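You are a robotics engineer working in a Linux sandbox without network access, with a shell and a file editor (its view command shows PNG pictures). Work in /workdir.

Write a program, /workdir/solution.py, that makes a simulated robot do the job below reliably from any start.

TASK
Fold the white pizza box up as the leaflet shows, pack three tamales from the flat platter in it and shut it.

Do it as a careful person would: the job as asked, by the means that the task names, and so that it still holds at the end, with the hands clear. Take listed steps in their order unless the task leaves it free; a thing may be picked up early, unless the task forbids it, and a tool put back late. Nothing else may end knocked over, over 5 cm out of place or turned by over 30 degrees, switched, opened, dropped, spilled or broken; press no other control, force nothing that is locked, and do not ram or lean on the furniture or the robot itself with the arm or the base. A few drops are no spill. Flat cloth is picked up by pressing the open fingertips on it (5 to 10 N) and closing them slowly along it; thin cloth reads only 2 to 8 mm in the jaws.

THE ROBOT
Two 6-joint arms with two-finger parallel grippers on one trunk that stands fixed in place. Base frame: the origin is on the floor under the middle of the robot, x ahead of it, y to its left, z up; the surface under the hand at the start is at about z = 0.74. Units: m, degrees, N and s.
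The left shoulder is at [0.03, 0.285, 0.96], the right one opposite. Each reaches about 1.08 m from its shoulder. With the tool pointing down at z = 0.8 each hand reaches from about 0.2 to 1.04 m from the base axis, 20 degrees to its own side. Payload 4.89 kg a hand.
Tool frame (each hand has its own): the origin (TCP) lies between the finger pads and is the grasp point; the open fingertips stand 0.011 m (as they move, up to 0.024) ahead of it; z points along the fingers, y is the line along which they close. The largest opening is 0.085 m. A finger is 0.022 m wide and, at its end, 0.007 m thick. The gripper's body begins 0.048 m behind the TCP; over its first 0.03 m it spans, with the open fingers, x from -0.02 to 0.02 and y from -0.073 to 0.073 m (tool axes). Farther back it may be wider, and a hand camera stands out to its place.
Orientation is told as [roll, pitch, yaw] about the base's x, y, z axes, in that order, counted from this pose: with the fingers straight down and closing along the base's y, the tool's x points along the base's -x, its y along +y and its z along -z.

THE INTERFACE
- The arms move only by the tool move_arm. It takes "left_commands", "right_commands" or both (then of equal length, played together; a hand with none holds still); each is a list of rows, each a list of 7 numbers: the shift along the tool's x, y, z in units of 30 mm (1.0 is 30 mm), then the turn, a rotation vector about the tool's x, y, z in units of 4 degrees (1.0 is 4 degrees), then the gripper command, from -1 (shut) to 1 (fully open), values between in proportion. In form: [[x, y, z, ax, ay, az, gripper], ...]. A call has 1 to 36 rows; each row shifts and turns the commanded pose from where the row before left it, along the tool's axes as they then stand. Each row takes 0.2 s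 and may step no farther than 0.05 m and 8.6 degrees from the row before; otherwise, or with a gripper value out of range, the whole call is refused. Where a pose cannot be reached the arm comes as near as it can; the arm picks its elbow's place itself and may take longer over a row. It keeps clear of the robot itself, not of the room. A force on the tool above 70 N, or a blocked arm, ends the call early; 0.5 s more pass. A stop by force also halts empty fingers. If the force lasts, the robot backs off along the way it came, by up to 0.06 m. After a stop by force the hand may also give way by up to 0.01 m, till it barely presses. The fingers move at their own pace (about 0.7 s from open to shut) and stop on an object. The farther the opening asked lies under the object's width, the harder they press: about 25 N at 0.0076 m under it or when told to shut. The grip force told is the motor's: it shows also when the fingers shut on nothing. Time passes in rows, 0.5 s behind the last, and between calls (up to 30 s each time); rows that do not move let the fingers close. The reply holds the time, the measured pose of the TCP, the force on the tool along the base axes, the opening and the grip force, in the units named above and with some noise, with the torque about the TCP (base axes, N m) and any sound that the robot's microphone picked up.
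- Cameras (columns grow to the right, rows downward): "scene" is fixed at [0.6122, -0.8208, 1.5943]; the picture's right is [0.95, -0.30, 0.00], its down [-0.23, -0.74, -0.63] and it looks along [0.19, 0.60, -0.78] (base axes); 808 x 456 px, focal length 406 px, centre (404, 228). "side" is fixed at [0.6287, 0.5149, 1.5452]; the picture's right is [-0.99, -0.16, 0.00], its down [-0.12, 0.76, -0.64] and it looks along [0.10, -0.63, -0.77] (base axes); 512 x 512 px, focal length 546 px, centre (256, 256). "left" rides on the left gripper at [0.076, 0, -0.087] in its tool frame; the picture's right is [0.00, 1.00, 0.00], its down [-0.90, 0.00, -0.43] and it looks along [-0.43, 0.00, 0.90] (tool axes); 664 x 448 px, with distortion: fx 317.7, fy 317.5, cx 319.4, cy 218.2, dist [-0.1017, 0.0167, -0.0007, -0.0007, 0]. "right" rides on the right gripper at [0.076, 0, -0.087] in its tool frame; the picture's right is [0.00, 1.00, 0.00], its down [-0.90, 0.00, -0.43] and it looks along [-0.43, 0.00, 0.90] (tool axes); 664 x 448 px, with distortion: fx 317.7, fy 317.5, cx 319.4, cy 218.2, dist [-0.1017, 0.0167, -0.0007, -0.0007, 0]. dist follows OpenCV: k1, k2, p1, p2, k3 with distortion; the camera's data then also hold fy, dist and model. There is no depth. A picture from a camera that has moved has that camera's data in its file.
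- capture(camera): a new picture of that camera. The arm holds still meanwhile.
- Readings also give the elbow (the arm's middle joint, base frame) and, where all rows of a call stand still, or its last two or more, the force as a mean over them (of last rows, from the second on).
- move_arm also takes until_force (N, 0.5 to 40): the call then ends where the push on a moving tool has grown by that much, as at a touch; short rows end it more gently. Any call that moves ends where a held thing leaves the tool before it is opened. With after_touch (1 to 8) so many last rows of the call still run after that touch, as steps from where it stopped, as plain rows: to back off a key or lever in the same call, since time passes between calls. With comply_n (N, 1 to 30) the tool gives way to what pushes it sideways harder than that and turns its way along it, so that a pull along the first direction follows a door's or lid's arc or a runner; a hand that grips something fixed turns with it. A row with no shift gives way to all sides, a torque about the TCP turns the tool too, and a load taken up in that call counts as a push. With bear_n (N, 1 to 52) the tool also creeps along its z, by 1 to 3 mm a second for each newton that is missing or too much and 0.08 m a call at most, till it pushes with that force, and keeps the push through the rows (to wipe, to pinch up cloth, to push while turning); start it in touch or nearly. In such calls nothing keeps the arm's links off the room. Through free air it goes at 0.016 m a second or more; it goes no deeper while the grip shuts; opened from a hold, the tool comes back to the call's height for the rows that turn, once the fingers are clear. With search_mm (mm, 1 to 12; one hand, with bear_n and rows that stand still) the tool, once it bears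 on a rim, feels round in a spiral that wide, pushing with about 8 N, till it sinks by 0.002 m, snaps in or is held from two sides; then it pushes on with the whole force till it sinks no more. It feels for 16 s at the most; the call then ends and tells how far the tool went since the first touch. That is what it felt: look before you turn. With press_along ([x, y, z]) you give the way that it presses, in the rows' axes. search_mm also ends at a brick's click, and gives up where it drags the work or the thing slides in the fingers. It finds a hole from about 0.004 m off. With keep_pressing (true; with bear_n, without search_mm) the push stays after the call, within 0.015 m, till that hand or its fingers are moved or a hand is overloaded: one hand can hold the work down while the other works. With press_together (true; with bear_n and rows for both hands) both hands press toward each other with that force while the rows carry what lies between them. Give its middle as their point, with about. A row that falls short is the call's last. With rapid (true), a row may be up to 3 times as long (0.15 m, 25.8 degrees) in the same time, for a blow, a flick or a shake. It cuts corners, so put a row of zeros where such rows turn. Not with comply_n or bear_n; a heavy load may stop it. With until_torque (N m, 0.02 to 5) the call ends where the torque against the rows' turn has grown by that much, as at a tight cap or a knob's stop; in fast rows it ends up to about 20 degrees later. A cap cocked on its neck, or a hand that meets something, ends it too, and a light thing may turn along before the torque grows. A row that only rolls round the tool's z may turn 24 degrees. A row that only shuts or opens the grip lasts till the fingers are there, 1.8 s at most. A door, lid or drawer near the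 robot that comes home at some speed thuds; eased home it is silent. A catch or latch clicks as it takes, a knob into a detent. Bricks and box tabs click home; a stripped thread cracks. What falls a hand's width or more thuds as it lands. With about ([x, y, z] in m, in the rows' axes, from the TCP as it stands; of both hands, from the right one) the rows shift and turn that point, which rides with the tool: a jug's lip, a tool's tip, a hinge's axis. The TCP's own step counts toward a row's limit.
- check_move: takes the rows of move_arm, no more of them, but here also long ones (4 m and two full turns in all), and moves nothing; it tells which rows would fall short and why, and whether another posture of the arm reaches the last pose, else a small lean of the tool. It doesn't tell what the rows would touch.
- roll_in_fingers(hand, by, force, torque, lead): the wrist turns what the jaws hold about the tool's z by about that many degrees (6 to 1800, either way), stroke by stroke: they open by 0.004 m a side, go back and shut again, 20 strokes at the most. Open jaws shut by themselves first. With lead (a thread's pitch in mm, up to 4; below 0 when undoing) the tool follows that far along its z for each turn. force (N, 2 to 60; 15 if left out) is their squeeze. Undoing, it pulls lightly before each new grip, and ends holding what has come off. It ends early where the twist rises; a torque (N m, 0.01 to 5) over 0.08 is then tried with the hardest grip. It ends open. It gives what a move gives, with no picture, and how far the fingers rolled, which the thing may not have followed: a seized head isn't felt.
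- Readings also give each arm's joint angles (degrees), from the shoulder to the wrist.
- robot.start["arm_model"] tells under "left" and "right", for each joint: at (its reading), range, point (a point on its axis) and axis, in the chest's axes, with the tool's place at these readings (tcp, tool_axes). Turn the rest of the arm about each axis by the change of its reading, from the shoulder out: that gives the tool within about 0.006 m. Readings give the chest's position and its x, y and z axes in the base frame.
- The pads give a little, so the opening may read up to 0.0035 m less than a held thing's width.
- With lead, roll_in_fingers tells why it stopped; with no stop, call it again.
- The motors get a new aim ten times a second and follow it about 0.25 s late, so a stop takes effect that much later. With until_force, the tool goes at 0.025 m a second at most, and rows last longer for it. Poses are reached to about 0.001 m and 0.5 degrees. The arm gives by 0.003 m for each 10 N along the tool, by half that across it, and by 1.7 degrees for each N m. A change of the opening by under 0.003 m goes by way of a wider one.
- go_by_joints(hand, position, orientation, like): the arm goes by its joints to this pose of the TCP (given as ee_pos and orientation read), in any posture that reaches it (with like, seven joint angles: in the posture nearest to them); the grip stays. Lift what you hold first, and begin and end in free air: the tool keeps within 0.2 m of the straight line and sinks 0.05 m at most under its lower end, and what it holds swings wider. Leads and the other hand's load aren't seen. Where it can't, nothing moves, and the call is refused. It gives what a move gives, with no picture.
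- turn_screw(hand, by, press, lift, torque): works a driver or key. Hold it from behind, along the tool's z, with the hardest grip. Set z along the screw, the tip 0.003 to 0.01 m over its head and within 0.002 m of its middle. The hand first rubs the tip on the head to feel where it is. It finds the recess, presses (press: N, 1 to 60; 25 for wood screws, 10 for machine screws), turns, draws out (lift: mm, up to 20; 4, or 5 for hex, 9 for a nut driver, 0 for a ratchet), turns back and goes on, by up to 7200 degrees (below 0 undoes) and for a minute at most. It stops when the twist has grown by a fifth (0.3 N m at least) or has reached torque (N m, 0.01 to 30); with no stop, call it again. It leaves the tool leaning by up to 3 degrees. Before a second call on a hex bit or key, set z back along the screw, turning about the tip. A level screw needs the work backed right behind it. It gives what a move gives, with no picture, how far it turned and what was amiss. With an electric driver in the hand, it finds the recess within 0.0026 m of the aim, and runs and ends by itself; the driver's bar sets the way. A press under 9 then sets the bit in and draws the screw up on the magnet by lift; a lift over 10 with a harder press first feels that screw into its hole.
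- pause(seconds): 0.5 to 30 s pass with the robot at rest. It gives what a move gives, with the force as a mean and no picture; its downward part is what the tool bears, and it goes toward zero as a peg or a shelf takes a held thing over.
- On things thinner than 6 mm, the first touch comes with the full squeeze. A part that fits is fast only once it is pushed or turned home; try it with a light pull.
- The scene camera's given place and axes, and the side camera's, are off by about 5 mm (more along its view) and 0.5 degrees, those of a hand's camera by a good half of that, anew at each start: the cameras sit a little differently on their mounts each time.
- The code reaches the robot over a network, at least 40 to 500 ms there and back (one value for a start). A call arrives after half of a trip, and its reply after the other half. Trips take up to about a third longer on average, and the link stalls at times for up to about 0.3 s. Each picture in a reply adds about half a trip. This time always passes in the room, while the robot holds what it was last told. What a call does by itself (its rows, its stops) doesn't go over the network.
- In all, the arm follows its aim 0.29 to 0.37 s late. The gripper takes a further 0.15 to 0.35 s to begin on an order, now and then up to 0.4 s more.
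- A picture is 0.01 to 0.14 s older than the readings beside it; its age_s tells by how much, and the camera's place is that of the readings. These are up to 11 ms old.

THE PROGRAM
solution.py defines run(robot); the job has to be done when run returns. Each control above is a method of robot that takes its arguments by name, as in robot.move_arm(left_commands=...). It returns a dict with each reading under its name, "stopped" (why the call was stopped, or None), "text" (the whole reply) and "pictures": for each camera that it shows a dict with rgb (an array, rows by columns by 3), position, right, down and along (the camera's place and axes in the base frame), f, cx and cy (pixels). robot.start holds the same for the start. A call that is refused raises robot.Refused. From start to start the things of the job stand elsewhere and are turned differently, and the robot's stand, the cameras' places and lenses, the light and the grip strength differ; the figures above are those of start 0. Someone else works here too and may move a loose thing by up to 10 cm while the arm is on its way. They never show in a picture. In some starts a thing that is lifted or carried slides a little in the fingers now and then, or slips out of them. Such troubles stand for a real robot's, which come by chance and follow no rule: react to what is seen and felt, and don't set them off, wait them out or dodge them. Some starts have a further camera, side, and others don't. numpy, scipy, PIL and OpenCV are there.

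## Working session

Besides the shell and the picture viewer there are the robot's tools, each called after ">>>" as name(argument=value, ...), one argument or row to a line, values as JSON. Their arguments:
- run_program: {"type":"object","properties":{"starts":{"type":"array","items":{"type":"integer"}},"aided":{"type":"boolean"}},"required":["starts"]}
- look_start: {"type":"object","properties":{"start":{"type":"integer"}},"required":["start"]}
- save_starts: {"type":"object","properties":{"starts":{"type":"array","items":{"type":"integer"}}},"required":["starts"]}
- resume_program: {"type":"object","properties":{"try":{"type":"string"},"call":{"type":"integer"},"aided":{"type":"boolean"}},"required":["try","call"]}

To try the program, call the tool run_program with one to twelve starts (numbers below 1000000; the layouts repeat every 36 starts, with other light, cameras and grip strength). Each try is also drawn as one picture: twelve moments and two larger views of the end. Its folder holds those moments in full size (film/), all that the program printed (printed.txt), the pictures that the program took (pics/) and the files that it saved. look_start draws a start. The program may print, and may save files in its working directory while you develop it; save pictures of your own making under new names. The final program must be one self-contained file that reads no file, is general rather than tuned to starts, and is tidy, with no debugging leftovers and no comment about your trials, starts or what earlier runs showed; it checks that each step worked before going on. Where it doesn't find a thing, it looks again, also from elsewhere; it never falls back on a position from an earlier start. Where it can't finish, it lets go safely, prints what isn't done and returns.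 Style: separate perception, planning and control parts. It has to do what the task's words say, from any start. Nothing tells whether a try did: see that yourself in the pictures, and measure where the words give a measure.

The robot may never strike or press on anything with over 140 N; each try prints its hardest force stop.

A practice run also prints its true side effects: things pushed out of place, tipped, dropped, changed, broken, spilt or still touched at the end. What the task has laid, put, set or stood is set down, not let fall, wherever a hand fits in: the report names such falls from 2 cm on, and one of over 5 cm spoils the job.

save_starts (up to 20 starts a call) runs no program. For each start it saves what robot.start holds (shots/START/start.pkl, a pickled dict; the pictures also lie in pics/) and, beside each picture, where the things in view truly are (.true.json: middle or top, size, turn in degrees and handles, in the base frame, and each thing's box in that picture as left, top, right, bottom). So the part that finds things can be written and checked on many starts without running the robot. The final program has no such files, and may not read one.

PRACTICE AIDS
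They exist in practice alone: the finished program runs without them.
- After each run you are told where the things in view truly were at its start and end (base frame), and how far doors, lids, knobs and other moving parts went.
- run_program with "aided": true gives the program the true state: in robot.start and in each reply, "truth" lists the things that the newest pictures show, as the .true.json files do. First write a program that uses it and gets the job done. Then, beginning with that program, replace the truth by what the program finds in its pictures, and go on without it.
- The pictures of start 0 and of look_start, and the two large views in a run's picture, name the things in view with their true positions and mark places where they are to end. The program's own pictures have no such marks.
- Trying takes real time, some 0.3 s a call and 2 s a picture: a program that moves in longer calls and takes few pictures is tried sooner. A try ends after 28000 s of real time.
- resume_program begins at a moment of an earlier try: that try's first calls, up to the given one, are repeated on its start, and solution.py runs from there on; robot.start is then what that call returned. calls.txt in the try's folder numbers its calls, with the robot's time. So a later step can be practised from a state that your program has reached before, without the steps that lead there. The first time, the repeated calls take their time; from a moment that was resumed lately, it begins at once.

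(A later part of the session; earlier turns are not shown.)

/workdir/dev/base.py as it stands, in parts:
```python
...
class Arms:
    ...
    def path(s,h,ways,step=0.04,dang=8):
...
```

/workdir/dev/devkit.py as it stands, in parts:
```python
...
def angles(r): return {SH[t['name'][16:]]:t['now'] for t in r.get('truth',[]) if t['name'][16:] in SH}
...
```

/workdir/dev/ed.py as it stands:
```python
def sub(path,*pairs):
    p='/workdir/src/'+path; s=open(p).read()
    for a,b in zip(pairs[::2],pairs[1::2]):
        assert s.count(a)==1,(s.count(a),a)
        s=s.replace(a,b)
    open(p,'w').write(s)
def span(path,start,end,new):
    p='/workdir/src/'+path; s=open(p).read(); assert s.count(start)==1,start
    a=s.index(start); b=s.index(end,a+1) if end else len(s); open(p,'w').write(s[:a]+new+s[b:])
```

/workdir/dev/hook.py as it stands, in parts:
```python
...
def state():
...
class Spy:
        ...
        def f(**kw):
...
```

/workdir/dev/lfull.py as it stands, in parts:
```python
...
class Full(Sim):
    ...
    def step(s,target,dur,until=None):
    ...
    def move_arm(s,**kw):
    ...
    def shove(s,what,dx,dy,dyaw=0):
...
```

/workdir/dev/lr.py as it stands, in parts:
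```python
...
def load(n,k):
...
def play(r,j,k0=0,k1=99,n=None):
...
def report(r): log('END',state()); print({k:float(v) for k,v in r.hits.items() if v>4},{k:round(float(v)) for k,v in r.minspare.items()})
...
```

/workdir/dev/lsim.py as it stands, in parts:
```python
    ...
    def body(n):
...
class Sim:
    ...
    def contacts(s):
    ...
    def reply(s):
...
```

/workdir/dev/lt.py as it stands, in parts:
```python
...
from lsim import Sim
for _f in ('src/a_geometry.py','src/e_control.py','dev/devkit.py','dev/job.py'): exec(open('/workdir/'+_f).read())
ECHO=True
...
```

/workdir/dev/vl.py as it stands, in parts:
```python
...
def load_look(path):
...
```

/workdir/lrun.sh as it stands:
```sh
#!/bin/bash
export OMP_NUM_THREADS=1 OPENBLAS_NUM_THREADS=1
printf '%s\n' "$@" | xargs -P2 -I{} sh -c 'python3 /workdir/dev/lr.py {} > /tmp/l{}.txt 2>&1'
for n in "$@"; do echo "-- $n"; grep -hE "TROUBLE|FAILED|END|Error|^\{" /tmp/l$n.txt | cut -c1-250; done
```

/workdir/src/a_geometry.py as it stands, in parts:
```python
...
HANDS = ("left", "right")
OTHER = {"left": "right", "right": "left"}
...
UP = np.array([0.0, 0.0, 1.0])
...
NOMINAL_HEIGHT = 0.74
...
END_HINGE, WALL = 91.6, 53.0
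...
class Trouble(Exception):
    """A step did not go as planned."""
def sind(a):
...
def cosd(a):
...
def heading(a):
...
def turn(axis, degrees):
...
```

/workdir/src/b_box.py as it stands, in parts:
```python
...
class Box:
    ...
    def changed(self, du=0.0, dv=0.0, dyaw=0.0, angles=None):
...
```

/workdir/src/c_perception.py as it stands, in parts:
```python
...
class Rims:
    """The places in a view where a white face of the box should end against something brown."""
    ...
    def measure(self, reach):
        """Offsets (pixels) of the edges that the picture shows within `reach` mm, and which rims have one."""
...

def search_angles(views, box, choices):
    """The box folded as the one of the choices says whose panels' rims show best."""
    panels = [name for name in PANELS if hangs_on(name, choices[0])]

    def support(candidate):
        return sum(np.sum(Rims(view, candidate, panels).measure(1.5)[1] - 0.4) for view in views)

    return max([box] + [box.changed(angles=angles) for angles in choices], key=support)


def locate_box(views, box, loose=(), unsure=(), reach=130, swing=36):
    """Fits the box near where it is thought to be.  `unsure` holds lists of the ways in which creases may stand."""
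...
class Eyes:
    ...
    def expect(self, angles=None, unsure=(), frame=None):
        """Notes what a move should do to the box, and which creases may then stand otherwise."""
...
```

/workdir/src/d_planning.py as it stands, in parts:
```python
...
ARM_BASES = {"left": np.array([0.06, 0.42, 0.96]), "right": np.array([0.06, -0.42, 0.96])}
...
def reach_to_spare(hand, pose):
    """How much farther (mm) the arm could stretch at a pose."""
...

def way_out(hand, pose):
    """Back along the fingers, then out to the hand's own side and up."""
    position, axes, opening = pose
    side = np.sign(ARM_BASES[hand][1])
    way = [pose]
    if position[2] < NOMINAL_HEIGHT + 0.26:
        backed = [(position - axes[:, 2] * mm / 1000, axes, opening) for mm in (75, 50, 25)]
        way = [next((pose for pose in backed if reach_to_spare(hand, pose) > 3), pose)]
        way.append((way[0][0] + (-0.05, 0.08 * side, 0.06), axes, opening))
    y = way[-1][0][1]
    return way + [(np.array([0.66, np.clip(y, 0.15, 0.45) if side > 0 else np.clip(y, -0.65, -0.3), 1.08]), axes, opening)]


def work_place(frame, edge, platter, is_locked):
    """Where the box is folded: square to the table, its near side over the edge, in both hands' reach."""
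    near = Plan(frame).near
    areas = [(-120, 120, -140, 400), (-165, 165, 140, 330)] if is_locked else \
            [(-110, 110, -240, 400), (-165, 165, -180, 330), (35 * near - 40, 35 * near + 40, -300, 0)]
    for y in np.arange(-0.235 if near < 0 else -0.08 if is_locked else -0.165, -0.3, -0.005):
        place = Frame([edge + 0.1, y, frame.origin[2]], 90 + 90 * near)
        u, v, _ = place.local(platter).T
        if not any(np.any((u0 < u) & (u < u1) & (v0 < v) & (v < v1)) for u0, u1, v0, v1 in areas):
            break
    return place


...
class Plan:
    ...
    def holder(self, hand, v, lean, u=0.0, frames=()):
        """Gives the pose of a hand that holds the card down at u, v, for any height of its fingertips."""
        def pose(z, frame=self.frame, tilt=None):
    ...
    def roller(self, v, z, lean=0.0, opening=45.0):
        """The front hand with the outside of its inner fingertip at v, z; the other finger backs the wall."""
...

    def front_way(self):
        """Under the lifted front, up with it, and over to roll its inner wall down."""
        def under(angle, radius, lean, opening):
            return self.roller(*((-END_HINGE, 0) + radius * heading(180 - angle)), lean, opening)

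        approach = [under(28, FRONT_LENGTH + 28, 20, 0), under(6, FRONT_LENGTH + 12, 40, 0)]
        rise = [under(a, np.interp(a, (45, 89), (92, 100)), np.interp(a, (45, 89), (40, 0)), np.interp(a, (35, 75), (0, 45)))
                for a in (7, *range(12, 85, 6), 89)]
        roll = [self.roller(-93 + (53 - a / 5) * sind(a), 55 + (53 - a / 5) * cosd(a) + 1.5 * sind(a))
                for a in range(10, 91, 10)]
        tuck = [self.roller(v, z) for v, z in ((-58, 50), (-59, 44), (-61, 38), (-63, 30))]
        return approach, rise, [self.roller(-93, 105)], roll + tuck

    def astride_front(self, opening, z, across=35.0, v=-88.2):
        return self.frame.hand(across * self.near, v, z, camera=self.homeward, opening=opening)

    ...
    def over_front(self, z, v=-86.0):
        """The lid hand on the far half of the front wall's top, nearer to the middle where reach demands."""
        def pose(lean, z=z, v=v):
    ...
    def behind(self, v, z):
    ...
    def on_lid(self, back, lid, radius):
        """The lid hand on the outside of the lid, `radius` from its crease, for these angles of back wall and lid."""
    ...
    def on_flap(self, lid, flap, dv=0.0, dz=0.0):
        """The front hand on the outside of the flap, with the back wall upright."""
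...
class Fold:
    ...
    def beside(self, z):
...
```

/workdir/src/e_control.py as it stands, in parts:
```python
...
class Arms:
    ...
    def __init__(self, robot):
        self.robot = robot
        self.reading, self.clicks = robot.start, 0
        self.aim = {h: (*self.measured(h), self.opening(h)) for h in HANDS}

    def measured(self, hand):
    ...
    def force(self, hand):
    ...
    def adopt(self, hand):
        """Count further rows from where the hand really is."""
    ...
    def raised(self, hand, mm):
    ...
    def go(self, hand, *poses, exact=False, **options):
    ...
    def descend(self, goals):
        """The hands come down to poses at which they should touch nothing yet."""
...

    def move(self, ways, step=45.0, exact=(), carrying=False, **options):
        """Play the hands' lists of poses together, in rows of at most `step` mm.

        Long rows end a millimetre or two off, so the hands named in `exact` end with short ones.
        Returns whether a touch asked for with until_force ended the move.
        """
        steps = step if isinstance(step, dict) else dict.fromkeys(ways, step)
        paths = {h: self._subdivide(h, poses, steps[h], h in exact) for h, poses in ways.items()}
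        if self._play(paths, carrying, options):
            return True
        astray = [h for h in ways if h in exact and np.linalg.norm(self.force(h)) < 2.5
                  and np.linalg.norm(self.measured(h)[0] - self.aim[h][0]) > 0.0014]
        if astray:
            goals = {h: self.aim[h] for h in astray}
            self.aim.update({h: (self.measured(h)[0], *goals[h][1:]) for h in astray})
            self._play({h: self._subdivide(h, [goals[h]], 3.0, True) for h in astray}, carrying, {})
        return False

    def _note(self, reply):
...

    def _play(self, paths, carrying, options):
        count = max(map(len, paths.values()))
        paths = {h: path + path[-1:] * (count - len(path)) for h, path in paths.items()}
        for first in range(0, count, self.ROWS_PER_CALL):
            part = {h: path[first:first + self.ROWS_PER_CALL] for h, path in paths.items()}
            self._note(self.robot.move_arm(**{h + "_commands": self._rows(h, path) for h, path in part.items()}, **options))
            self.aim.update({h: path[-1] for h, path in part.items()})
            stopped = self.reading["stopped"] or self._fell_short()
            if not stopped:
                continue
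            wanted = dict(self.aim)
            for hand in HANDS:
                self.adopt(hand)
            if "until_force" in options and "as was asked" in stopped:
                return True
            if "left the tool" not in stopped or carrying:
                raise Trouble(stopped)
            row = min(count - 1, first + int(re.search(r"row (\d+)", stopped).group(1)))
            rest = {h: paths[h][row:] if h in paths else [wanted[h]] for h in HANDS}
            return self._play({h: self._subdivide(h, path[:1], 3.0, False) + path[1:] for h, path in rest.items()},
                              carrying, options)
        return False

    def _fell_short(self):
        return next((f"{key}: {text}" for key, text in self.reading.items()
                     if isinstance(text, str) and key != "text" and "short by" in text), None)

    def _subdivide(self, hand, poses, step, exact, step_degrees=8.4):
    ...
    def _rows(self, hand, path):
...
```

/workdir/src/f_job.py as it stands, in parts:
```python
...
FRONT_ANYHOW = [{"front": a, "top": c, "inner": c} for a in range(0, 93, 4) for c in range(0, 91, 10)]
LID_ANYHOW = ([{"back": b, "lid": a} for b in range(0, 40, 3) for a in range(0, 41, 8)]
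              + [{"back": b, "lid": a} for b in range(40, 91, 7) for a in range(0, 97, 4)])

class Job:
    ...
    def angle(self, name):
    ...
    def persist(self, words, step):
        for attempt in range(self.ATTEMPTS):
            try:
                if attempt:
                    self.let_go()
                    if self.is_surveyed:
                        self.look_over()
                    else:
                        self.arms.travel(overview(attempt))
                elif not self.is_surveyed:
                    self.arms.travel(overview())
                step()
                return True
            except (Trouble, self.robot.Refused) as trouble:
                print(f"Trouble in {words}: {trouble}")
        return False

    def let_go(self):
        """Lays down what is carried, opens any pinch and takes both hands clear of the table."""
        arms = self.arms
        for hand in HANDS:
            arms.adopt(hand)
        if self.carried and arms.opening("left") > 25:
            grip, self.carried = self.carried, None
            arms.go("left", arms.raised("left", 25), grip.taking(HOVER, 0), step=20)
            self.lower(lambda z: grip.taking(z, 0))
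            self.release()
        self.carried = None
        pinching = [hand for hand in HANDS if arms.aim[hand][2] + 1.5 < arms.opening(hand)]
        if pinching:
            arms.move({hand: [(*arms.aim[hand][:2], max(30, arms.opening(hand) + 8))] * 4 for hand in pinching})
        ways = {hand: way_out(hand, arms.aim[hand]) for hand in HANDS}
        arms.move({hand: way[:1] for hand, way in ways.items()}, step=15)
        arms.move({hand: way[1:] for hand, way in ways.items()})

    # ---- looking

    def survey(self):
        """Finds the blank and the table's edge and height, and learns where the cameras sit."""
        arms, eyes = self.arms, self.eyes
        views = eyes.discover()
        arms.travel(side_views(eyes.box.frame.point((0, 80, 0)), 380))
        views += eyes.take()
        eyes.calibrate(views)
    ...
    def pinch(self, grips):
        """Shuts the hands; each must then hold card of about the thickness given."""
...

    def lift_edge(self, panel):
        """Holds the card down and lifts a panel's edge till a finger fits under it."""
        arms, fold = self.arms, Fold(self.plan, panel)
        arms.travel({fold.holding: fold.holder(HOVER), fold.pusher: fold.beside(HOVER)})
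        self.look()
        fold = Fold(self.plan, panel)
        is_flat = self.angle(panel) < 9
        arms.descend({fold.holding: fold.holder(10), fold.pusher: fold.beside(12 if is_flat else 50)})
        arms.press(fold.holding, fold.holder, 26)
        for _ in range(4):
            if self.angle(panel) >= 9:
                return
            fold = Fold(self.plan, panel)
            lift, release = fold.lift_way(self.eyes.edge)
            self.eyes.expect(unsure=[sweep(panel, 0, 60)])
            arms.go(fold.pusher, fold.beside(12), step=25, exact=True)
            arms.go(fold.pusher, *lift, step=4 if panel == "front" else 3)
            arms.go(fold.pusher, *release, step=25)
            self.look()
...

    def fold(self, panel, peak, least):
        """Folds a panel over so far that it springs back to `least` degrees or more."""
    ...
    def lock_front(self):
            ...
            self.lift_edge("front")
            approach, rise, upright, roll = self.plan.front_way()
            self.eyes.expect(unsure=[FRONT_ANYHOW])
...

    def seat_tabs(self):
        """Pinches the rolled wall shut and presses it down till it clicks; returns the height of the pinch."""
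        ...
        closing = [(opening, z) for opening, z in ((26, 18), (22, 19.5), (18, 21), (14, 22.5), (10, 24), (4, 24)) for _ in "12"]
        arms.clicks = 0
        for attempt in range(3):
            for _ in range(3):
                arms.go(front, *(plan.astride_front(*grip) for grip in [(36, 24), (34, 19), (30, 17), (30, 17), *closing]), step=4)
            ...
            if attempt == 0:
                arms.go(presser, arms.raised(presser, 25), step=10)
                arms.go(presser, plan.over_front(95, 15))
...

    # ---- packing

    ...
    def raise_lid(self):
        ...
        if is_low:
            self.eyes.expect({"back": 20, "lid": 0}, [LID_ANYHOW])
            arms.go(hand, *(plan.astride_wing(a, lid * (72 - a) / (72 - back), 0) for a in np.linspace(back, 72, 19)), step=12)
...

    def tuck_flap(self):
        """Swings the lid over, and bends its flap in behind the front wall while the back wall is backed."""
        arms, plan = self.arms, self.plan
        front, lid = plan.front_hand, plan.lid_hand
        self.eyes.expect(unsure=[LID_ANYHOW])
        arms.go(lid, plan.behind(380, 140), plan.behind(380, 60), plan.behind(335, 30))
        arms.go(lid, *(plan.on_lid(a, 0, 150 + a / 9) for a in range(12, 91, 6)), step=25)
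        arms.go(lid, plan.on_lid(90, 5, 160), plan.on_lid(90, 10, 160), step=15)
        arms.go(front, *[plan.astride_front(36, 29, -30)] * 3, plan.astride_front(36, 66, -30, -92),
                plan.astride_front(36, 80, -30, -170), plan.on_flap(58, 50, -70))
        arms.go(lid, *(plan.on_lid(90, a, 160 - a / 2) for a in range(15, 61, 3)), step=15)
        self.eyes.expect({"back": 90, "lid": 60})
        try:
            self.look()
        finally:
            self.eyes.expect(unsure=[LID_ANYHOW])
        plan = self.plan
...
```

```bash
cd /workdir && python3 - <<'EOF'
exec(open('/workdir/dev/ed.py').read())
span('e_control.py','    def _play(self','    def _fell_short','''    def _play(self, paths, carrying, options, resumes=2):
        count = max(map(len, paths.values()))
        paths = {h: path + path[-1:] * (count - len(path)) for h, path in paths.items()}
        for first in range(0, count, self.ROWS_PER_CALL):
            part = {h: path[first:first + self.ROWS_PER_CALL] for h, path in paths.items()}
            self._note(self.robot.move_arm(**{h + "_commands": self._rows(h, path) for h, path in part.items()}, **options))
            self.aim.update({h: path[-1] for h, path in part.items()})
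            stopped = self.reading["stopped"] or self._fell_short()
            if not stopped:
                continue
            wanted = dict(self.aim)
            for hand in HANDS:
                self.adopt(hand)
            if "until_force" in options and "as was asked" in stopped:
                return True
            row = re.search(r"row (\\d+)", stopped)
            if not (row and resumes and self._is_harmless(stopped, paths, carrying)):
                raise Trouble(stopped)
            rest = {h: path[min(count, first + int(row[1])) - 1:] for h, path in paths.items()}
            wanted.update({h: path[0] for h, path in rest.items()})
            self._play({h: self._subdivide(h, [wanted[h]], 3.0, False) for h in HANDS}, carrying, {}, 0)
            return self._play(rest, carrying, options, resumes - 1)
        return False

    def _is_harmless(self, stopped, moving, carrying):
        """A panel that slid off the fingers is no reason to give up a move, nor a passing jolt on a hand at rest."""
        if "left the tool" in stopped:
            return not carrying
        return any(f"({h} hand)" in stopped for h in HANDS if h not in moving) and \\
            max(np.linalg.norm(self.force(h)) for h in HANDS) < 12

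''')
sub('e_control.py',
'''        self.reading, self.clicks = robot.start, 0
''','''        self.reading, self.clicks, self.last_moved = robot.start, 0, HANDS
''',
'''    def move(self, ways''','''    def ease(self, hand):
        """Takes the pressure off the card, but stays just over it."""
        self.go(hand, (self.measured(hand)[0] + UP * 0.004, *self.aim[hand][1:]), step=4)

    def move(self, ways''',
'''        steps = step if isinstance(step, dict)''','''        self.last_moved = tuple(ways)
        steps = step if isinstance(step, dict)''')

span('d_planning.py','    def front_way(self','    def astride_front','''    def front_way(self, curl):
        """Under the lifted front, up with it, and over to roll down its inner wall, which is bent by `curl` already."""
        def under(angle, slide=0.0):
            slope = angle + curl
            along = min(np.interp(slope, (45, 89), (39, 47)) + slide, 53 - curl / 5)
            spot = (-END_HINGE, 0) + WALL * heading(180 - angle) + along * heading(180 - slope)
            return self.roller(*spot, np.interp(slope, (45, 89), (40, 0)), np.interp(angle, (35, 75), (0, 45)))

        approach = [self.roller(-214, 65, 20, 0), self.roller(-214, 13, 40, 0)]
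        rise = [under(a) for a in np.linspace(7 - 0.42 * curl, 89, 15)]
        roll = [self.roller(-93 + (53 - a / 5) * sind(a), 55 + (53 - a / 5) * cosd(a) + 1.5 * sind(a))
                for a in range(10, 91, 10) if a >= curl]
        tuck = [self.roller(v, z) for v, z in ((-58, 50), (-59, 44), (-61, 38), (-63, 30))]
        return approach, rise, [under(89, 5)], roll + tuck

''')

span('f_job.py','        pinching = [hand for','    # ---- looking','''        pinching = [hand for hand in HANDS if arms.aim[hand][2] + 1.5 < arms.opening(hand)]
        for hand in sorted(HANDS, key=lambda hand: (hand not in pinching, hand not in arms.last_moved)):
            if hand in pinching:
                arms.go(hand, *[(*arms.aim[hand][:2], 56)] * 4)
            if arms.aim[hand][0][2] < NOMINAL_HEIGHT + 0.26:
                arms.go(hand, backed_off(hand, arms.aim[hand]), step=15)
        arms.move({hand: way_out(hand, arms.aim[hand]) for hand in HANDS})

''')
span('d_planning.py','def way_out','def work_place','''def backed_off(hand, pose):
    """The pose drawn back along the fingers, as far as the arm's reach lets it."""
    backed = [(pose[0] - pose[1][:, 2] * mm / 1000, *pose[1:]) for mm in (80, 55, 30)]
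    return next((other for other in backed if reach_to_spare(hand, other) > 3), pose)


def way_out(hand, pose):
    """Out to the hand's own side and up."""
    position, axes, opening = pose
    side = np.sign(ARM_BASES[hand][1])
    if position[2] < NOMINAL_HEIGHT + 0.26:
        position = position + (-0.05, 0.08 * side, 0.06)
    y = np.clip(position[1], 0.15, 0.45) if side > 0 else np.clip(position[1], -0.65, -0.3)
    return [(position, axes, opening), (np.array([0.66, y, 1.08]), axes, opening)]


''')
sub('f_job.py',
'''        """Lays down what is carried, opens any pinch and takes both hands clear of the table."""''',
'''        """Lays down what is carried and takes the hands clear; the one that holds the light card down goes last."""''',
'''            except (Trouble, self.robot.Refused) as trouble:
                print(f"Trouble in {words}''','''            except (Trouble, self.robot.Refused, ValueError) as trouble:
                print(f"Trouble in {words}''',
'''        is_flat = self.angle(panel) < 9
        arms.descend({fold.holding: fold.holder(10), fold.pusher: fold.beside(12 if is_flat else 50)})''',
'''        arms.descend({fold.holding: fold.holder(10), fold.pusher: fold.beside(50 if self.is_lifted(panel) else 12)})''',
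'''            if self.angle(panel) >= 9:
                return''','''            if self.is_lifted(panel):
                return''',
'''    def lift_edge(self, panel):''','''    def curl(self):
        """How far the inner wall is bent against the front wall."""
        return self.angle("top") + self.angle("inner")

    def is_lifted(self, panel):
        return self.angle(panel) + (panel == "front") * self.curl() / 2 >= 9

    def lift_edge(self, panel):''',
'''self.plan.front_way()''','''self.plan.front_way(min(90, self.curl()) if self.curl() > 25 else 0)''',
'''        arms.clicks = 0
''','''        arms.clicks = 0
        arms.ease(presser)
''',
'''arms.go(presser, arms.raised(presser, 25), step=10)''','''arms.go(presser, arms.raised(presser, 10), step=10)''',
)
span('f_job.py','    def tuck_flap','        self.eyes.expect({"back": 90, "lid": 60})','''    def tuck_flap(self):
        """Swings the lid over, and bends its flap in behind the front wall while the back wall is backed."""
        arms, plan, bent = self.arms, self.plan, np.clip(self.angle("lid"), 0, 55)
        front, lid = plan.front_hand, plan.lid_hand

        def over(angles):
            return [plan.on_lid(90, a, 160 - a / 2) for a in np.maximum(angles, bent)]

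        self.eyes.expect(unsure=[LID_ANYHOW])
        arms.go(lid, plan.behind(380, 140), plan.behind(380, 60), plan.behind(335, 30))
        arms.go(lid, *(plan.on_lid(a, bent, 150 + a / 9 - bent / 2) for a in range(12, 91, 6)), step=25)
        arms.go(lid, *over((5, 10)), step=15)
        arms.go(front, *[plan.astride_front(36, 29, -30)] * 3, plan.astride_front(36, 66, -30, -92),
                plan.astride_front(36, 80, -30, -170), plan.on_flap(58, 50, -70))
        arms.go(lid, *over(range(15, 61, 3)), step=15)
''')
EOF
grep -n "way_out" src/*.py; ./lrun.sh 0 29
```

```text
src/d_planning.py:50:def way_out(hand, pose):
src/f_job.py:90:        arms.move({hand: way_out(hand, arms.aim[hand]) for hand in HANDS})
-- 0
#285 477s END 671,-116,-180 S+=90 S-=90 E++=89 E+-=90 E-+=89 E--=90 front=90 top=90 inner=90 back=88 lid=94 W+=92 W-=91 flap=84
{('left_folb', 'right front ear0'): 7.3, ('left_backb', 'inner wall1'): 7.8, ('left_backb', 'inner wall0'): 21.3} {'left': 21, 'right': 63}
-- 29
#283 479s TROUBLE the box has moved | 711,-296,-0 S+=90 S-=90 E++=89 E+-=90 E-+=89 E--=90 front=90 top=90 inner=90 back=49 lid=45 W+=94 W-=93 flap=-43
#323 550s TROUBLE the box has moved | 718,-270,0 S+=90 S-=90 E++=89 E+-=90 E-+=89 E--=90 front=90 top=90 inner=90 back=50 lid=50 W+=94 W-=93 flap=-55
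#364 623s TROUBLE the box has moved | 714,-271,0 S+=90 S-=90 E++=89 E+-=90 E-+=89 E--=90 front=90 top=90 inner=90 back=50 lid=51 W+=94 W-=93 flap=-56
#406 698s TROUBLE the box has moved | 714,-279,1 S+=90 S-=90 E++=89 E+-=90 E-+=89 E--=90 front=90 top=90 inner=90 back=50 lid=52 W+=94 W-=93 flap=-57
#433 741s TROUBLE the box has moved | 714,-251,0 S+=91 S-=91 E++=124 E+-=90 E-+=90 E--=90 front=90 top=90 inner=90 back=82 lid=65 W+=138 W-=97 flap=-57
FAILED shutting the box
#436 748s END 714,-251,0 S+=90 S-=90 E++=102 E+-=90 E-+=90 E--=90 front=90 top=90 inner=90 back=51 lid=53 W+=97 W-=95 flap=-56
{('right_fola', 'right front ear0'): 6.3, ('right_linka', 'right front ear0'): 6.7, ('right_backa', 'inner wall2'): 11.3, ('right_backa', 'inner wall0'): 26.1, ('left_linka', 'lid0'): 10.3, ('left_linkb', 'lid0'): 9.0, ('right_body', 'lid flap0'): 19
```

```bash
cd /workdir && sed -n '/folding up the flap/,$p' /tmp/l29.txt | grep -v "stopped" | cut -c1-200 | head -50
```

```text
#169 290s == folding up the flap
#172 293s look 713,-238,-0 err[-0.0, 0.2, -0.0] n192 s0.93 d0.5 
#180 310s look 713,-240,-0 err[0.3, 0.6, 0.0] n69 s0.92 d1.2 flap=23(22)
#186 317s look 712,-240,-0 err[0.1, 0.2, -0.0] n172 s0.92 d0.5 flap=49(48)
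#186 317s == packing the first tamale
#189 320s look 713,-241,-0 err[0.2, -0.3, -0.0] n417 s0.85 d0.4 
#189 320s tamales 806,256,89[0, 0, 0] 882,248,83[0, 1, 0] 957,243,88[-2, 1, 0]
#191 324s tamales 806,253,89[3, 0, 0] 958,237,90[4, 2, -2] 883,251,83[-3, 2, 0]
#198 337s look 713,-240,-0 err[0.2, 0.2, 0.0] n170 s0.89 d0.3 
#207 350s look 712,-242,-0 err[-0.5, -0.4, -0.2] n422 s0.86 d0.4 
#207 350s tamales 957,244,88[-3, 1, 0] 709,-280,-0[0, -4, 0] 882,249,83[-2, 1, 0]
#207 350s == packing the second tamale
#210 351s look 712,-241,-0 err[-0.2, -0.3, -0.1] n418 s0.85 d0.4 
#210 351s tamales 957,244,88[-3, 1, 0] 882,248,83[0, 1, 0] 709,-280,-0[0, -4, 0]
#212 354s tamales 881,245,83[3, 0, 0] 958,244,90[-3, 2, -2]
#220 369s look 712,-241,-0 err[0.3, 0.1, 0.0] n133 s0.69 d0.4 
#230 385s look 712,-242,-0 err[-0.3, -0.4, -0.2] n421 s0.86 d0.4 
#230 385s tamales 957,241,88[0, 1, 0] 711,-230,-1[-1, -3, 1] 709,-286,-0[0, -2, 0]
#230 385s == packing the third tamale
#233 386s look 712,-241,-0 err[-0.3, -0.4, -0.2] n423 s0.86 d0.4 
#233 386s tamales 957,241,88[0, 1, 0] 711,-229,-1[-1, -4, 1] 709,-285,-2[0, -3, 2]
#235 389s tamales 956,239,88[2, 0, 0]
#242 402s look 712,-241,-0 err[0.2, 0.1, -0.0] n135 s0.83 d0.4 flap=51(46)
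#251 414s look 712,-242,-0 err[-0.5, -0.4, -0.3] n420 s0.85 d0.4 
#251 414s tamales 709,-286,-2[1, -2, 2] 711,-238,0[-1, 5, 0] 709,-190,-0[0, 6, 0]
#251 414s == shutting the box
#254 417s look 712,-241,-0 err[0.2, 0.0, -0.1] n184 s0.83 d0.5 
#261 433s look 712,-245,-0 err[-0.1, -4.4, 0.1] n106 s0.68 d1.5 back=89(18) lid=90(-2)
#269 450s look 712,-252,0 err[-0.2, 0.1, 0.2] n129 s0.91 d0.8 flap=52(-26)
#283 479s look 711,-297,-0 err[-0.2, -0.5, 0.0] n240 s0.86 d0.4 back=48(49) lid=46(45) flap=88(-43)
#283 479s TROUBLE the box has moved | 711,-296,-0 S+=90 S-=90 E++=89 E+-=90 E-+=89 E--=90 front=90 top=90 inner=90 back=49 lid=45 W+=94 W-=93 flap=-43
Trouble in shutting the box: the box has moved
#287 484s look 711,-297,0 err[0.2, -0.5, 0.1] n206 s0.77 d0.6 flap=92(-43)
#287 484s == shutting the box
#290 487s look 711,-296,-0 err[0.1, -0.0, -0.0] n132 s0.94 d0.4 flap=92(-44) W+=87(94)
#296 497s look 716,-236,-0 err[0.2, 0.1, -0.0] n136 s0.94 d0.4 flap=92(-44)
#299 499s look 716,-236,0 err[0.1, 0.2, 0.1] n229 s0.92 d0.5 flap=91(-44)
#308 520s look 716,-234,0 err[-0.1, 0.1, 0.0] n111 s0.87 d1.0 flap=94(-44)
#323 550s look 717,-270,0 err[-0.2, 0.1, 0.2] n235 s0.85 d0.5 back=50(50) lid=50(50) flap=88(-55)
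#323 550s TROUBLE the box has moved | 718,-270,0 S+=90 S-=90 E++=89 E+-=90 E-+=89 E--=90 front=90 top=90 inner=90 back=50 lid=50 W+=94 W-=93 flap=-55
Trouble in shutting the box: the box has moved
#327 556s look 717,-270,-0 err[-0.4, -0.3, -0.1] n232 s0.88 d0.6 flap=92(-56)
#327 556s == shutting the box
#330 558s look 718,-270,0 err[0.1, 0.1, 0.1] n138 s0.91 d0.4 flap=92(-56) W+=90(94)
#337 570s look 714,-235,0 err[0.2, 0.2, 0.1] n103 s0.86 d0.5 flap=92(-56) W+=88(94)
#340 572s look 714,-235,0 err[0.1, 0.3, 0.1] n207 s0.96 d0.6 flap=92(-56)
#349 592s look 714,-234,0 err[-0.2, 0.3, 0.2] n110 s0.88 d1.0 flap=94(-56)
#364 623s look 714,-271,0 err[-0.0, -0.0, 0.1] n232 s0.80 d0.5 back=50(50) lid=51(51) flap=88(-56)
#364 623s TROUBLE the box has moved | 714,-271,0 S+=90 S-=90 E++=89 E+-=90 E-+=89 E--=90 front=90 top=90 inner=90 back=50 lid=51 W+=94 W-=93 flap=-56
Trouble in shutting the box: the box has moved
```

```bash
cd /workdir && cat dev/vt.py dev/vl.py
```

```text
import sys,time,pickle,glob,json; np=None
for _f in ('src/a_geometry.py','src/b_box.py','src/c_perception.py'): exec(open('/workdir/'+_f).read())
np.set_printoptions(precision=2,suppress=True,linewidth=160)
NM={'right side':('side',1),'left side':('side',-1),'right front ear':('ear',1,-1),'left front ear':('ear',-1,-1),'right back ear':('ear',1,1),'left back ear':('ear',-1,1),'front wall':'front','wall top':'top','inner wall':'inner','back wall':'back','lid':'lid','right lid wing':('wing',1),'left lid wing':('wing',-1),'lid flap':'flap'}
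PIV={'right side':(86.5,0),'left side':(-86.5,0),'front wall':(0,-91.6),'back wall':(0,91.6)}
def tbox(truths,prev=None):
    T={t['name'][16:]:t for tr in truths for t in tr if t['name'].startswith('white pizza box')}
    ang=dict(prev.angles) if prev else {}
    ang.update({NM[n]:t['now'] for n,t in T.items() if n in NM})
    if '' not in T: return Box(prev.frame,ang)
    a=[(0,0)];b=[T['']['centre'][:2]]
    for n,uv in PIV.items():
        if n in T: a.append(uv); b.append(T[n]['pivot'][:2])
    if 'lid' in T and abs(ang.get('back',0))<2:
        for n,uv in {'lid':(0,144.6),'lid flap':(0,317.5)}.items():
            if n in T and abs(ang['lid'])<2: a.append(uv); b.append(T[n]['pivot'][:2])
    a=np.array(a)/1000; b=np.array(b); y0=np.radians(T['']['yaw'])
    H=(a-a.mean(0)).T@(b-b.mean(0))+0.005*np.array([[np.cos(y0),np.sin(y0)],[0,0]])
    y=np.arctan2(H[0,1]-H[1,0],H[0,0]+H[1,1]); R=np.array([[np.cos(y),-np.sin(y)],[np.sin(y),np.cos(y)]])
    return Box(Frame([*(b.mean(0)-R@a.mean(0)),0.74],np.degrees(y)),ang)
def err(b,t): return np.array([*t.frame.local(b.frame.origin)[:2],wrap(b.frame.yaw-t.frame.yaw)])
def draw(view,box,sc=1.5,reach=1.0):
    im=view.picture['rgb'].copy(); im=(im*(0.6+0.4*view.clear[...,None])).astype(np.uint8); im=cv2.resize(im,None,fx=sc,fy=sc,interpolation=cv2.INTER_CUBIC); r=Rims(view,box); o,f=r.measure(reach)
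    for p,ok,c in zip(r.pixels,f,BLANK.is_cut[r.rim]): cv2.circle(im,tuple(np.int32(((p+.5)*sc-.5)*16)),20,((0,255,0) if c else (0,200,255)) if ok else (255,0,0),-1,cv2.LINE_AA,4)
    return im
def sheet(F,cols,path='/workdir/pics/a.png'):
    F=F+[F[0]*0]*(-len(F)%cols); cv2.imwrite(path,np.vstack([np.hstack(F[i:i+cols]) for i in range(0,len(F),cols)])[:,:,::-1])
"""offline replay of saved looks"""
exec(open('/workdir/dev/vt.py').read())
def load_look(path):
    vs,(o,y,a),loose,unsure,kw,res,T=pickle.load(open(path,'rb')); V=[]
    for p,e,t,w in vs:
        L=Lens(); L.error=e; L.tint=t; V.append(View({**p,'rgb':cv2.imdecode(p['rgb'],1)},L,w))
    prior=Box(Frame(o,y),a); got=Box(Frame(*res[:2]),res[2])
    return V,prior,loose,unsure,kw,got,tbox([list(T.values())],got),T
if __name__=='__main__' and sys.argv[0].endswith('vl.py'):
    F=[]
    for a in sys.argv[1:]:
        r,n=a.split(':'); V,prior,loose,unsure,kw,got,true,T=load_look(f'/workdir/runs/{r}/look_{int(n):03d}.pkl'); F+=[draw(v,got,1.15) for v in V]
    sheet(F,2)
```

```bash
cd /workdir && cat > dev/v6.py <<'EOF'
exec(open('/workdir/dev/vl.py').read())
def sa_all(views, box, choices):
    def support(candidate):
        return sum(np.sum(Rims(view, candidate).measure(1.5)[1] - 0.4) for view in views)
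    return max([box] + [box.changed(angles=angles) for angles in choices], key=support)
old=search_angles
for p in sorted(glob.glob('/workdir/runs/0[23][90]_*/look_*.pkl')):
    if 'start38' in p and int(p[-7:-4])>155: continue
    un=pickle.load(open(p,'rb'))[3]
    if not un or len(un[0][0])<2: continue
    V,prior,loose,unsure,kw,got,true,T=load_look(p); s=p[14:]
    names=list(unsure[0][0]); s+=f" true {[round(true.angles[n]) for n in names]}"
    for fn in (old,sa_all):
        search_angles=fn; t=time.time(); f=locate_box(V,prior,loose,unsure,**kw)
        s+=f" | {[round(f.box.angles[n]) for n in names]} s{f.share:.2f} {time.time()-t:.1f}s"
    print(s)
EOF
OMP_NUM_THREADS=1 python3 dev/v6.py
```

```text
029_start1/look_285.pkl true [90, 93, 86] | [89, 93, 88] s0.89 1.4s | [89, 93, 88] s0.89 2.4s
029_start1/look_440.pkl true [88, 94] | [85, 93] s0.86 1.4s | [85, 93] s0.86 2.4s
029_start29/look_133.pkl true [90, 93, 86] | [90, 54, 51] s0.92 1.0s | [89, 93, 88] s0.87 2.6s
029_start29/look_301.pkl true [2, 26] | [2, 29] s0.74 1.5s | [2, 29] s0.74 2.6s
029_start5/look_155.pkl true [90, 92, 87] | [89, 51, 49] s0.94 1.0s | [89, 51, 49] s0.94 2.2s
029_start5/look_319.pkl true [88, 94] | [87, 91] s0.87 1.0s | [87, 94] s0.89 1.8s
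030_start16/look_164.pkl true [90, 89, 90] | [89, 93, 88] s0.88 1.0s | [89, 93, 88] s0.88 2.2s
030_start16/look_296.pkl true [18, -1] | [18, -1] s0.68 1.5s | [18, -1] s0.68 2.5s
030_start16/look_318.pkl true [88, 94] | [86, 88] s0.85 1.8s | [86, 91] s0.90 4.1s
030_start3/look_173.pkl true [90, 93, 86] | [88, 55, 54] s0.90 1.0s | [88, 55, 54] s0.90 2.5s
030_start3/look_301.pkl true [18, -1] | [18, 0] s0.68 1.5s | [18, 0] s0.68 2.3s
030_start3/look_324.pkl true [88, 94] | [87, 88] s0.86 2.1s | [87, 94] s0.82 4.3s
030_start65/look_140.pkl true [90, 93, 86] | [90, 53, 50] s0.93 1.0s | [89, 94, 88] s0.87 2.4s
030_start65/look_273.pkl true [18, -1] | [18, 0] s0.78 1.5s | [18, 0] s0.78 2.6s
030_start65/look_296.pkl true [88, 94] | [87, 88] s0.89 2.1s | [87, 91] s0.89 4.3s
```

```bash
cd /workdir && sed -i 's/if not un or len(un\[0\]\[0\])<2: continue/if not un or len(un[0][0])>1 or "030" not in p: continue/' dev/v6.py && OMP_NUM_THREADS=1 python3 dev/v6.py | awk '{ if ($5!=$9) print }' | head; python3 - <<'EOF'
exec(open('/workdir/dev/ed.py').read())
span('c_perception.py','def search_angles','    return max([box]','''def search_angles(views, box, choices):
    """The box folded as the one of the choices says whose rims show best."""
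    def support(candidate):
        return sum(np.sum(Rims(view, candidate).measure(1.5)[1] - 0.4) for view in views)

''')
sub('f_job.py','''LID_ANYHOW = ([{"back": b, "lid": a} for b in range(0, 40, 3) for a in range(0, 41, 8)]
              + [{"back": b, "lid": a} for b in range(40, 91, 7) for a in range(0, 97, 4)])''',
'''LID_LOW = [{"back": b, "lid": a} for b in range(0, 40, 3) for a in range(0, 41, 8)]
LID_ANYHOW = LID_LOW + [{"back": b, "lid": a} for b in range(40, 91, 7) for a in range(0, 97, 4)]''',
'''{"back": 20, "lid": 0}, [LID_ANYHOW])''','''{"back": 20, "lid": 0}, [LID_LOW])''')
EOF
./lrun.sh 29:12 0:12
```

```text
-- 29:12
#33 480s END 712,-234,-0 S+=90 S-=90 E++=89 E+-=90 E-+=89 E--=90 front=90 top=90 inner=90 back=88 lid=94 W+=94 W-=93 flap=84
{} {'left': 8, 'right': 9}
-- 0:12
#35 477s END 671,-116,-180 S+=90 S-=90 E++=89 E+-=90 E-+=89 E--=90 front=90 top=90 inner=90 back=88 lid=94 W+=92 W-=91 flap=84
{} {'left': 21, 'right': 63}
```

```bash
cd /workdir && nproc && cat > dev/fz.py <<'EOF'
"""fz.py kind N k c [k_end]: fault in the c-th move of step k"""
import sys; _a=sys.argv[1:]; sys.argv=['x']
exec(open('/workdir/dev/lr.py').read())
kind,n,k,c=_a[0],*map(int,_a[1:4]); k1=int(_a[4]) if len(_a)>4 else k
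r,j=load(n,k); cnt=[0]; rng=np.random.default_rng(c+100*k+n); _mv=Full.move_arm
def mv(s,**kw):
    cnt[0]+=1
    if kind=='nolock': s.nolock=int(not getattr(s,'unl',0))
    if kind=='nolock' and j.eyes.box.angles['front']<70 and cnt[0]>25: s.unl=1
    if cnt[0]==c and kind in('stop','jolt'):
        hs=[h for h in HANDS if h+'_commands' in kw]; row=int(rng.integers(1,len(kw[hs[0]+'_commands'])+1))
        rep=_mv(s,**{a:(b[:row] if 'comm' in a else b) for a,b in kw.items()})
        for h in HANDS: s.cmd[h]=(s.d.body(h).xpos.copy(),s.d.body(h).xmat.reshape(3,3).copy()); s.e[h]=s.e[h]*0
        s.step({},0.5); rep={**rep,**s.reply()}
        rep['stopped']=f"stopped in row {row} ({hs[0] if kind=='stop' else OTHER[hs[0]]} hand): the force passed its limit"; print('FAULT',state()); return rep
    if cnt[0]>=c and kind in('box','tam') and not getattr(s,'shoved',0):
        s.contacts()
        if all(s.d.body(h).xpos[2]>0.83 for h in HANDS) and not j.carried:
            s.shoved=1; a=rng.uniform(0,360); d=rng.uniform(0.04,0.1)*heading(a)
            if kind=='box':
                d[0]=max(d[0],s.edge+0.06-s.d.body('base').xpos[0]); d[1]=min(d[1],0.01); p=s.d.body('base').xpos.copy(); yaw=rng.uniform(-20,20)
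                for i in range(3):
                    q=s.d.body(f't{i}').xpos-p
                    if np.hypot(*q[:2])<0.1: s.shove(f't{i}',*(d+(turn(UP,yaw)@q-q)[:2]),yaw)
                s.shove('base',*d,yaw)
            print('FAULT shove',d.round(3))
    return _mv(s,**kw)
Full.move_arm=mv
ok=play(r,j,k,k1); report(r); print('RESULT',ok,'moves',cnt[0])
EOF
cat > fz.sh <<'EOF'
#!/bin/bash
export OMP_NUM_THREADS=1 OPENBLAS_NUM_THREADS=1
mkdir -p /tmp/fz
printf '%s\n' "$@" | xargs -P$(nproc) -I{} sh -c 'python3 /workdir/dev/fz.py $(echo {} | tr , " ") > /tmp/fz/{}.txt 2>&1'
for n in "$@"; do echo "-- $n $(grep -h RESULT /tmp/fz/$n.txt) $(grep -h END /tmp/fz/$n.txt | cut -d' ' -f4- | sed -E 's/(S[+-]|E[+-]+)=(8[5-9]|9[0-5]) //g')"; grep -hE "TROUBLE|Error" /tmp/fz/$n.txt | grep -v "passed its limit" | cut -d'|' -f1 | cut -c1-120; grep -hE "^\{" /tmp/fz/$n.txt | grep -oE "\([^)]*\): [0-9]{2,}\.[0-9]" | grep -v "back[ab]', 'inner" | tr '\n' ' '; done
EOF
chmod +x fz.sh; ./fz.sh nolock,0,5,0 nolock,29,5,0; cut -c1-170 /tmp/fz/nolock,0,5,0.txt
```

```text
2
-- nolock,0,5,0 RESULT True moves 39 672,-110,-180 front=90 top=88 inner=92
-- nolock,29,5,0 RESULT True moves 39 714,-235,-0 E++=96 front=90 top=89 inner=91
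('left_folb', 'right_block'): 18.5 ('right_block', 'left_folb'): 18.5 #0 0s == locking the front wall
#3 173s look 664,-209,-179 err[0.1, 0.3, -0.0] n223 s0.94 d0.3 E--=100(94)
#12 193s look 664,-211,-179 err[-0.0, 0.6, 0.0] n164 s0.95 d0.6 front=14(12) top=0(5)
#18 209s look 665,-217,-179 err[-0.4, -0.4, 0.1] n131 s0.92 d1.0 top=86(95) inner=24(58)
#47 262s look 672,-110,-180 err[-0.1, 0.3, 0.0] n312 s0.97 d0.4 front=89(90) top=80(88) inner=76(92)
#47 262s END 672,-110,-180 S+=90 S-=90 E++=93 E+-=90 E-+=90 E--=90 front=90 top=88 inner=92
{('left_backb', 'inner wall1'): 7.8, ('left_backb', 'inner wall0'): 21.3} {'left': 21, 'right': 85}
RESULT True moves 39
```

```bash
cd /workdir && python3 - <<'EOF'
exec(open('/workdir/dev/ed.py').read())
span('f_job.py','    def seat_tabs','    # ---- packing','''    def squeeze_wall(self):
        """Pinches the rolled wall shut, rising a little so that its tabs slide along the floor to their slots."""
        closing = [grip for grip in ((26, 18), (22, 19.5), (18, 21), (14, 22.5), (10, 24), (4, 24)) for _ in range(2)]
        grips = [(36, 24), (34, 19), (30, 17), (30, 17), *closing]
        for _ in range(3):
            self.arms.go(self.plan.front_hand, *(self.plan.astride_front(*grip) for grip in grips), step=4)
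            if self.arms.opening(self.plan.front_hand) < 12:
                break
        if self.arms.opening(self.plan.front_hand) < 7:
            raise Trouble("the front wall isn't rolled over")

    def seat_tabs(self):
        """Presses the pinched wall down till both tabs click; returns the height of the pinch."""
        arms, plan = self.arms, self.plan
        front, presser = plan.front_hand, plan.lid_hand
        arms.clicks = 0
        arms.ease(presser)
        for _ in range(3):
            self.squeeze_wall()
            arms.go(presser, arms.raised(presser, 10), step=10)
            arms.go(presser, plan.over_front(95, 15))
            arms.go(presser, plan.over_front(80), plan.over_front(68), exact=True)
            for top, z in ((52, 24), (45, 21), (39, 18), (33, 15)):
                is_home = arms.clicks >= 2
                arms.move({presser: [plan.over_front(top)], front: [plan.astride_front(7, z)]}, {presser: 2, front: 1})
                if is_home:
                    break
            arms.go(presser, plan.over_front(68), step=8)
            arms.go(presser, plan.over_front(90), plan.over_front(110, 40))
            if arms.clicks >= 2:
                break
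        return z + 1

''')
EOF
time ./fz.sh stop,0,5,{4,6,8,9,10,11,12,13,14,15,16,17,18,19,20,21,22,23}
```

```text
-- stop,0,5,4 RESULT True moves 30 672,-109,180 front=90 top=90 inner=90
-- stop,0,5,6 RESULT True moves 32 669,-110,180 front=90 top=90 inner=90
-- stop,0,5,8 RESULT True moves 30 671,-110,180 front=90 top=90 inner=90
-- stop,0,5,9 RESULT True moves 31 672,-109,180 front=90 top=90 inner=90
-- stop,0,5,10 RESULT True moves 32 673,-110,-180 front=90 top=90 inner=90
-- stop,0,5,11 RESULT True moves 38 670,-110,180 front=90 top=90 inner=90
-- stop,0,5,12 RESULT True moves 40 672,-107,180 front=90 top=90 inner=90
-- stop,0,5,13 RESULT True moves 41 672,-108,180 front=90 top=90 inner=90
-- stop,0,5,14 RESULT True moves 19 665,-217,-179 front=90 top=90 inner=90
-- stop,0,5,15 RESULT True moves 20 665,-217,-179 front=90 top=90 inner=90
-- stop,0,5,16 RESULT True moves 21 665,-217,-179 front=90 top=90 inner=90
-- stop,0,5,17 RESULT True moves 22 665,-217,-179 front=90 top=90 inner=90
-- stop,0,5,18 RESULT True moves 23 665,-217,-179 front=90 top=90 inner=90
-- stop,0,5,19 RESULT True moves 24 664,-217,-179 front=90 top=90 inner=90
-- stop,0,5,20 RESULT True moves 25 665,-217,-179 front=90 top=90 inner=90
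-- stop,0,5,21 RESULT True moves 26 666,-184,-179 front=90 top=90 inner=90
-- stop,0,5,22 RESULT True moves 26 673,-109,180 front=90 top=90 inner=90
-- stop,0,5,23 RESULT True moves 22 673,-109,180 front=90 top=90 inner=90
real	4m38.988s
user	4m36.044s
sys	0m3.309s
```

```bash
cd /workdir && time ./fz.sh stop,0,12,{2,3,4,5,6,7,8,9,10,11,12,13,14,15,16,17,18,19,20,21,22,23,24}
```

```text
Still running in the background as job /tmp/bash_jobs.1000/241ff55094aa (pid 4229).
```

```bash
J=/tmp/bash_jobs.1000/241ff55094aa; ls $J; cat $J/rc 2>/dev/null; cat $J/stdout | cut -c1-260; ls /tmp/fz | grep ',12,' | wc -l
```

```text
pid
rc
stderr
stdout
waiter
0
-- stop,0,12,2 RESULT True moves 28 671,-116,-180 front=90 top=90 inner=90 back=88 lid=94 W+=92 W-=91 flap=84
-- stop,0,12,3 RESULT True moves 29 671,-116,-179 front=90 top=90 inner=90 back=88 lid=94 W+=92 W-=91 flap=84
-- stop,0,12,4 RESULT True moves 32 671,-117,-180 front=90 top=90 inner=90 back=88 lid=94 W+=92 W-=91 flap=84
-- stop,0,12,5 RESULT True moves 33 671,-118,180 front=90 top=90 inner=90 back=88 lid=94 W+=92 W-=91 flap=84
-- stop,0,12,6 RESULT True moves 33 667,-118,-178 front=90 top=90 inner=90 back=88 lid=94 W+=92 W-=91 flap=84
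-- stop,0,12,7 RESULT True moves 31 671,-117,180 front=90 top=90 inner=90 back=88 lid=94 W+=92 W-=91 flap=84
-- stop,0,12,8 RESULT True moves 32 671,-117,-180 front=90 top=90 inner=90 back=88 lid=94 W+=92 W-=91 flap=84
-- stop,0,12,9 RESULT True moves 36 671,-116,-180 front=90 top=90 inner=90 back=88 lid=94 W+=92 W-=91 flap=84
-- stop,0,12,10 RESULT True moves 34 671,-114,-180 front=90 top=90 inner=90 back=88 lid=94 W+=92 W-=91 flap=84
-- stop,0,12,11 RESULT True moves 34 671,-113,-180 front=90 top=90 inner=90 back=88 lid=94 W+=92 W-=91 flap=84
-- stop,0,12,12 RESULT True moves 35 671,-106,-180 front=90 top=90 inner=90 back=88 lid=94 W+=92 W-=91 flap=84
-- stop,0,12,13 RESULT True moves 36 671,-116,179 front=90 top=90 inner=90 back=88 lid=94 W+=92 W-=91 flap=84
-- stop,0,12,14 RESULT True moves 37 670,-117,180 front=90 top=90 inner=90 back=88 lid=94 W+=92 W-=91 flap=85
-- stop,0,12,15 RESULT True moves 38 671,-117,180 front=90 top=90 inner=90 back=88 lid=94 W+=92 W-=91 flap=84
-- stop,0,12,16 RESULT False moves 54 640,-412,-180 front=90 top=90 inner=90 back=47 lid=33 W+=92 W-=91 flap=46
#81 531s TROUBLE reach: left short by -10.9 
-- stop,0,12,17 RESULT True moves 26 671,-117,180 front=90 top=90 inner=90 back=88 lid=94 W+=92 W-=91 flap=84
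-- stop,0,12,18 RESULT True moves 27 671,-117,-180 front=90 top=90 inner=90 back=88 lid=94 W+=92 W-=91 flap=84
-- stop,0,12,19 RESULT True moves 28 671,-116,180 front=90 top=90 inner=90 back=88 lid=94 W+=92 W-=91 flap=84
-- stop,0,12,20 RESULT True moves 29 671,-117,180 front=90 top=90 inner=90 back=88 lid=94 W+=92 W-=91 flap=84
-- stop,0,12,21 RESULT True moves 30 671,-117,180 front=90 top=90 inner=90 back=88 lid=94 W+=92 W-=91 flap=84
-- stop,0,12,22 RESULT True moves 26 671,-116,-180 front=90 top=90 inner=90 back=88 lid=94 W+=92 W-=91 flap=84
-- stop,0,12,23 RESULT True moves 27 671,-116,-180 front=90 top=90 inner=90 back=88 lid=94 W+=92 W-=91 flap=84
-- stop,0,12,24 RESULT True moves 23 671,-116,-180 front=90 top=90 inner=90 back=88 lid=94 W+=92 W-=91 flap=84
23
```

```bash
cd /workdir && cut -c1-220 /tmp/fz/stop,0,12,16.txt
```

```text
#0 0s == shutting the box
#3 410s look 671,-110,-180 err[-0.2, 0.2, -0.1] n202 s0.92 d0.5 
#10 426s look 671,-111,180 err[-0.2, 0.4, -0.2] n174 s0.82 d0.5 back=19(20) lid=-1(-2)
#18 442s look 671,-111,-180 err[0.2, 0.3, 0.1] n133 s0.93 d0.8 
FAULT 671,-111,180 S+=90 S-=90 E++=90 E+-=90 E-+=90 E--=90 front=90 top=90 inner=90 back=89 lid=64 W+=92 W-=91 flap=53
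#22 452s {'stopped': 'stopped in row 7 (left hand): the force passed its limit'}
#22 452s TROUBLE stopped in row 7 (left hand): the force passed its limit | 671,-111,180 S+=90 S-=90 E++=90 E+-=90 E-+=90 E--=90 front=90 top=90 inner=90 back=86 lid=71 W+=92 W-=91 flap=66
Trouble in shutting the box: stopped in row 7 (left hand): the force passed its limit
#28 461s look 670,-81,-180 err[0.3, 0.1, -0.0] n422 s0.95 d0.4 back=47(47) lid=33(33)
#28 461s == shutting the box
#31 464s look 671,-81,-180 err[-0.4, 0.1, 0.0] n112 s0.91 d0.5 
#37 474s look 670,-142,-180 err[-0.4, 0.1, 0.1] n126 s0.93 d0.4 
#40 475s look 670,-142,-180 err[-0.5, -0.1, 0.0] n135 s0.95 d0.4 
#46 485s look 670,-204,-180 err[-0.5, -0.3, 0.0] n106 s0.92 d0.5 W-=86(91)
#49 486s look 670,-204,-180 err[-0.6, -0.1, 0.1] n101 s0.93 d0.5 
#55 496s look 639,-234,-180 err[-0.4, -0.1, 0.1] n115 s0.92 d0.5 
#58 497s look 640,-234,-180 err[-0.5, 0.1, 0.0] n126 s0.95 d0.5 
#65 509s look 640,-295,-180 err[-0.4, -0.1, 0.1] n129 s0.94 d0.4 
#68 510s look 640,-295,-180 err[-0.3, -0.1, 0.1] n118 s0.94 d0.5 
#74 520s look 640,-353,-180 err[-0.5, 0.1, 0.1] n109 s0.94 d0.5 W-=86(91)
#77 521s look 640,-353,-180 err[-0.6, 0.1, -0.0] n120 s0.94 d0.5 
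#81 531s {'reach': 'left short by -10.9'}
#81 531s TROUBLE reach: left short by -10.9 | 640,-412,-180 S+=90 S-=90 E++=90 E+-=90 E-+=90 E--=90 front=90 top=90 inner=90 back=47 lid=33 W+=92 W-=91 flap=46
Trouble in shutting the box: reach: left short by -10.9
#82 532s {'reach': 'left short by -10.9'}
Trouble in shutting the box: reach: left short by -10.9
#83 533s {'reach': 'left short by -10.9'}
Trouble in shutting the box: reach: left short by -10.9
#84 534s {'reach': 'left short by -10.9'}
Trouble in shutting the box: reach: left short by -10.9
FAILED shutting the box
#84 534s END 640,-412,-180 S+=90 S-=90 E++=90 E+-=90 E-+=90 E--=90 front=90 top=90 inner=90 back=47 lid=33 W+=92 W-=91 flap=46
{} {'left': -11, 'right': 63}
RESULT False moves 54
```

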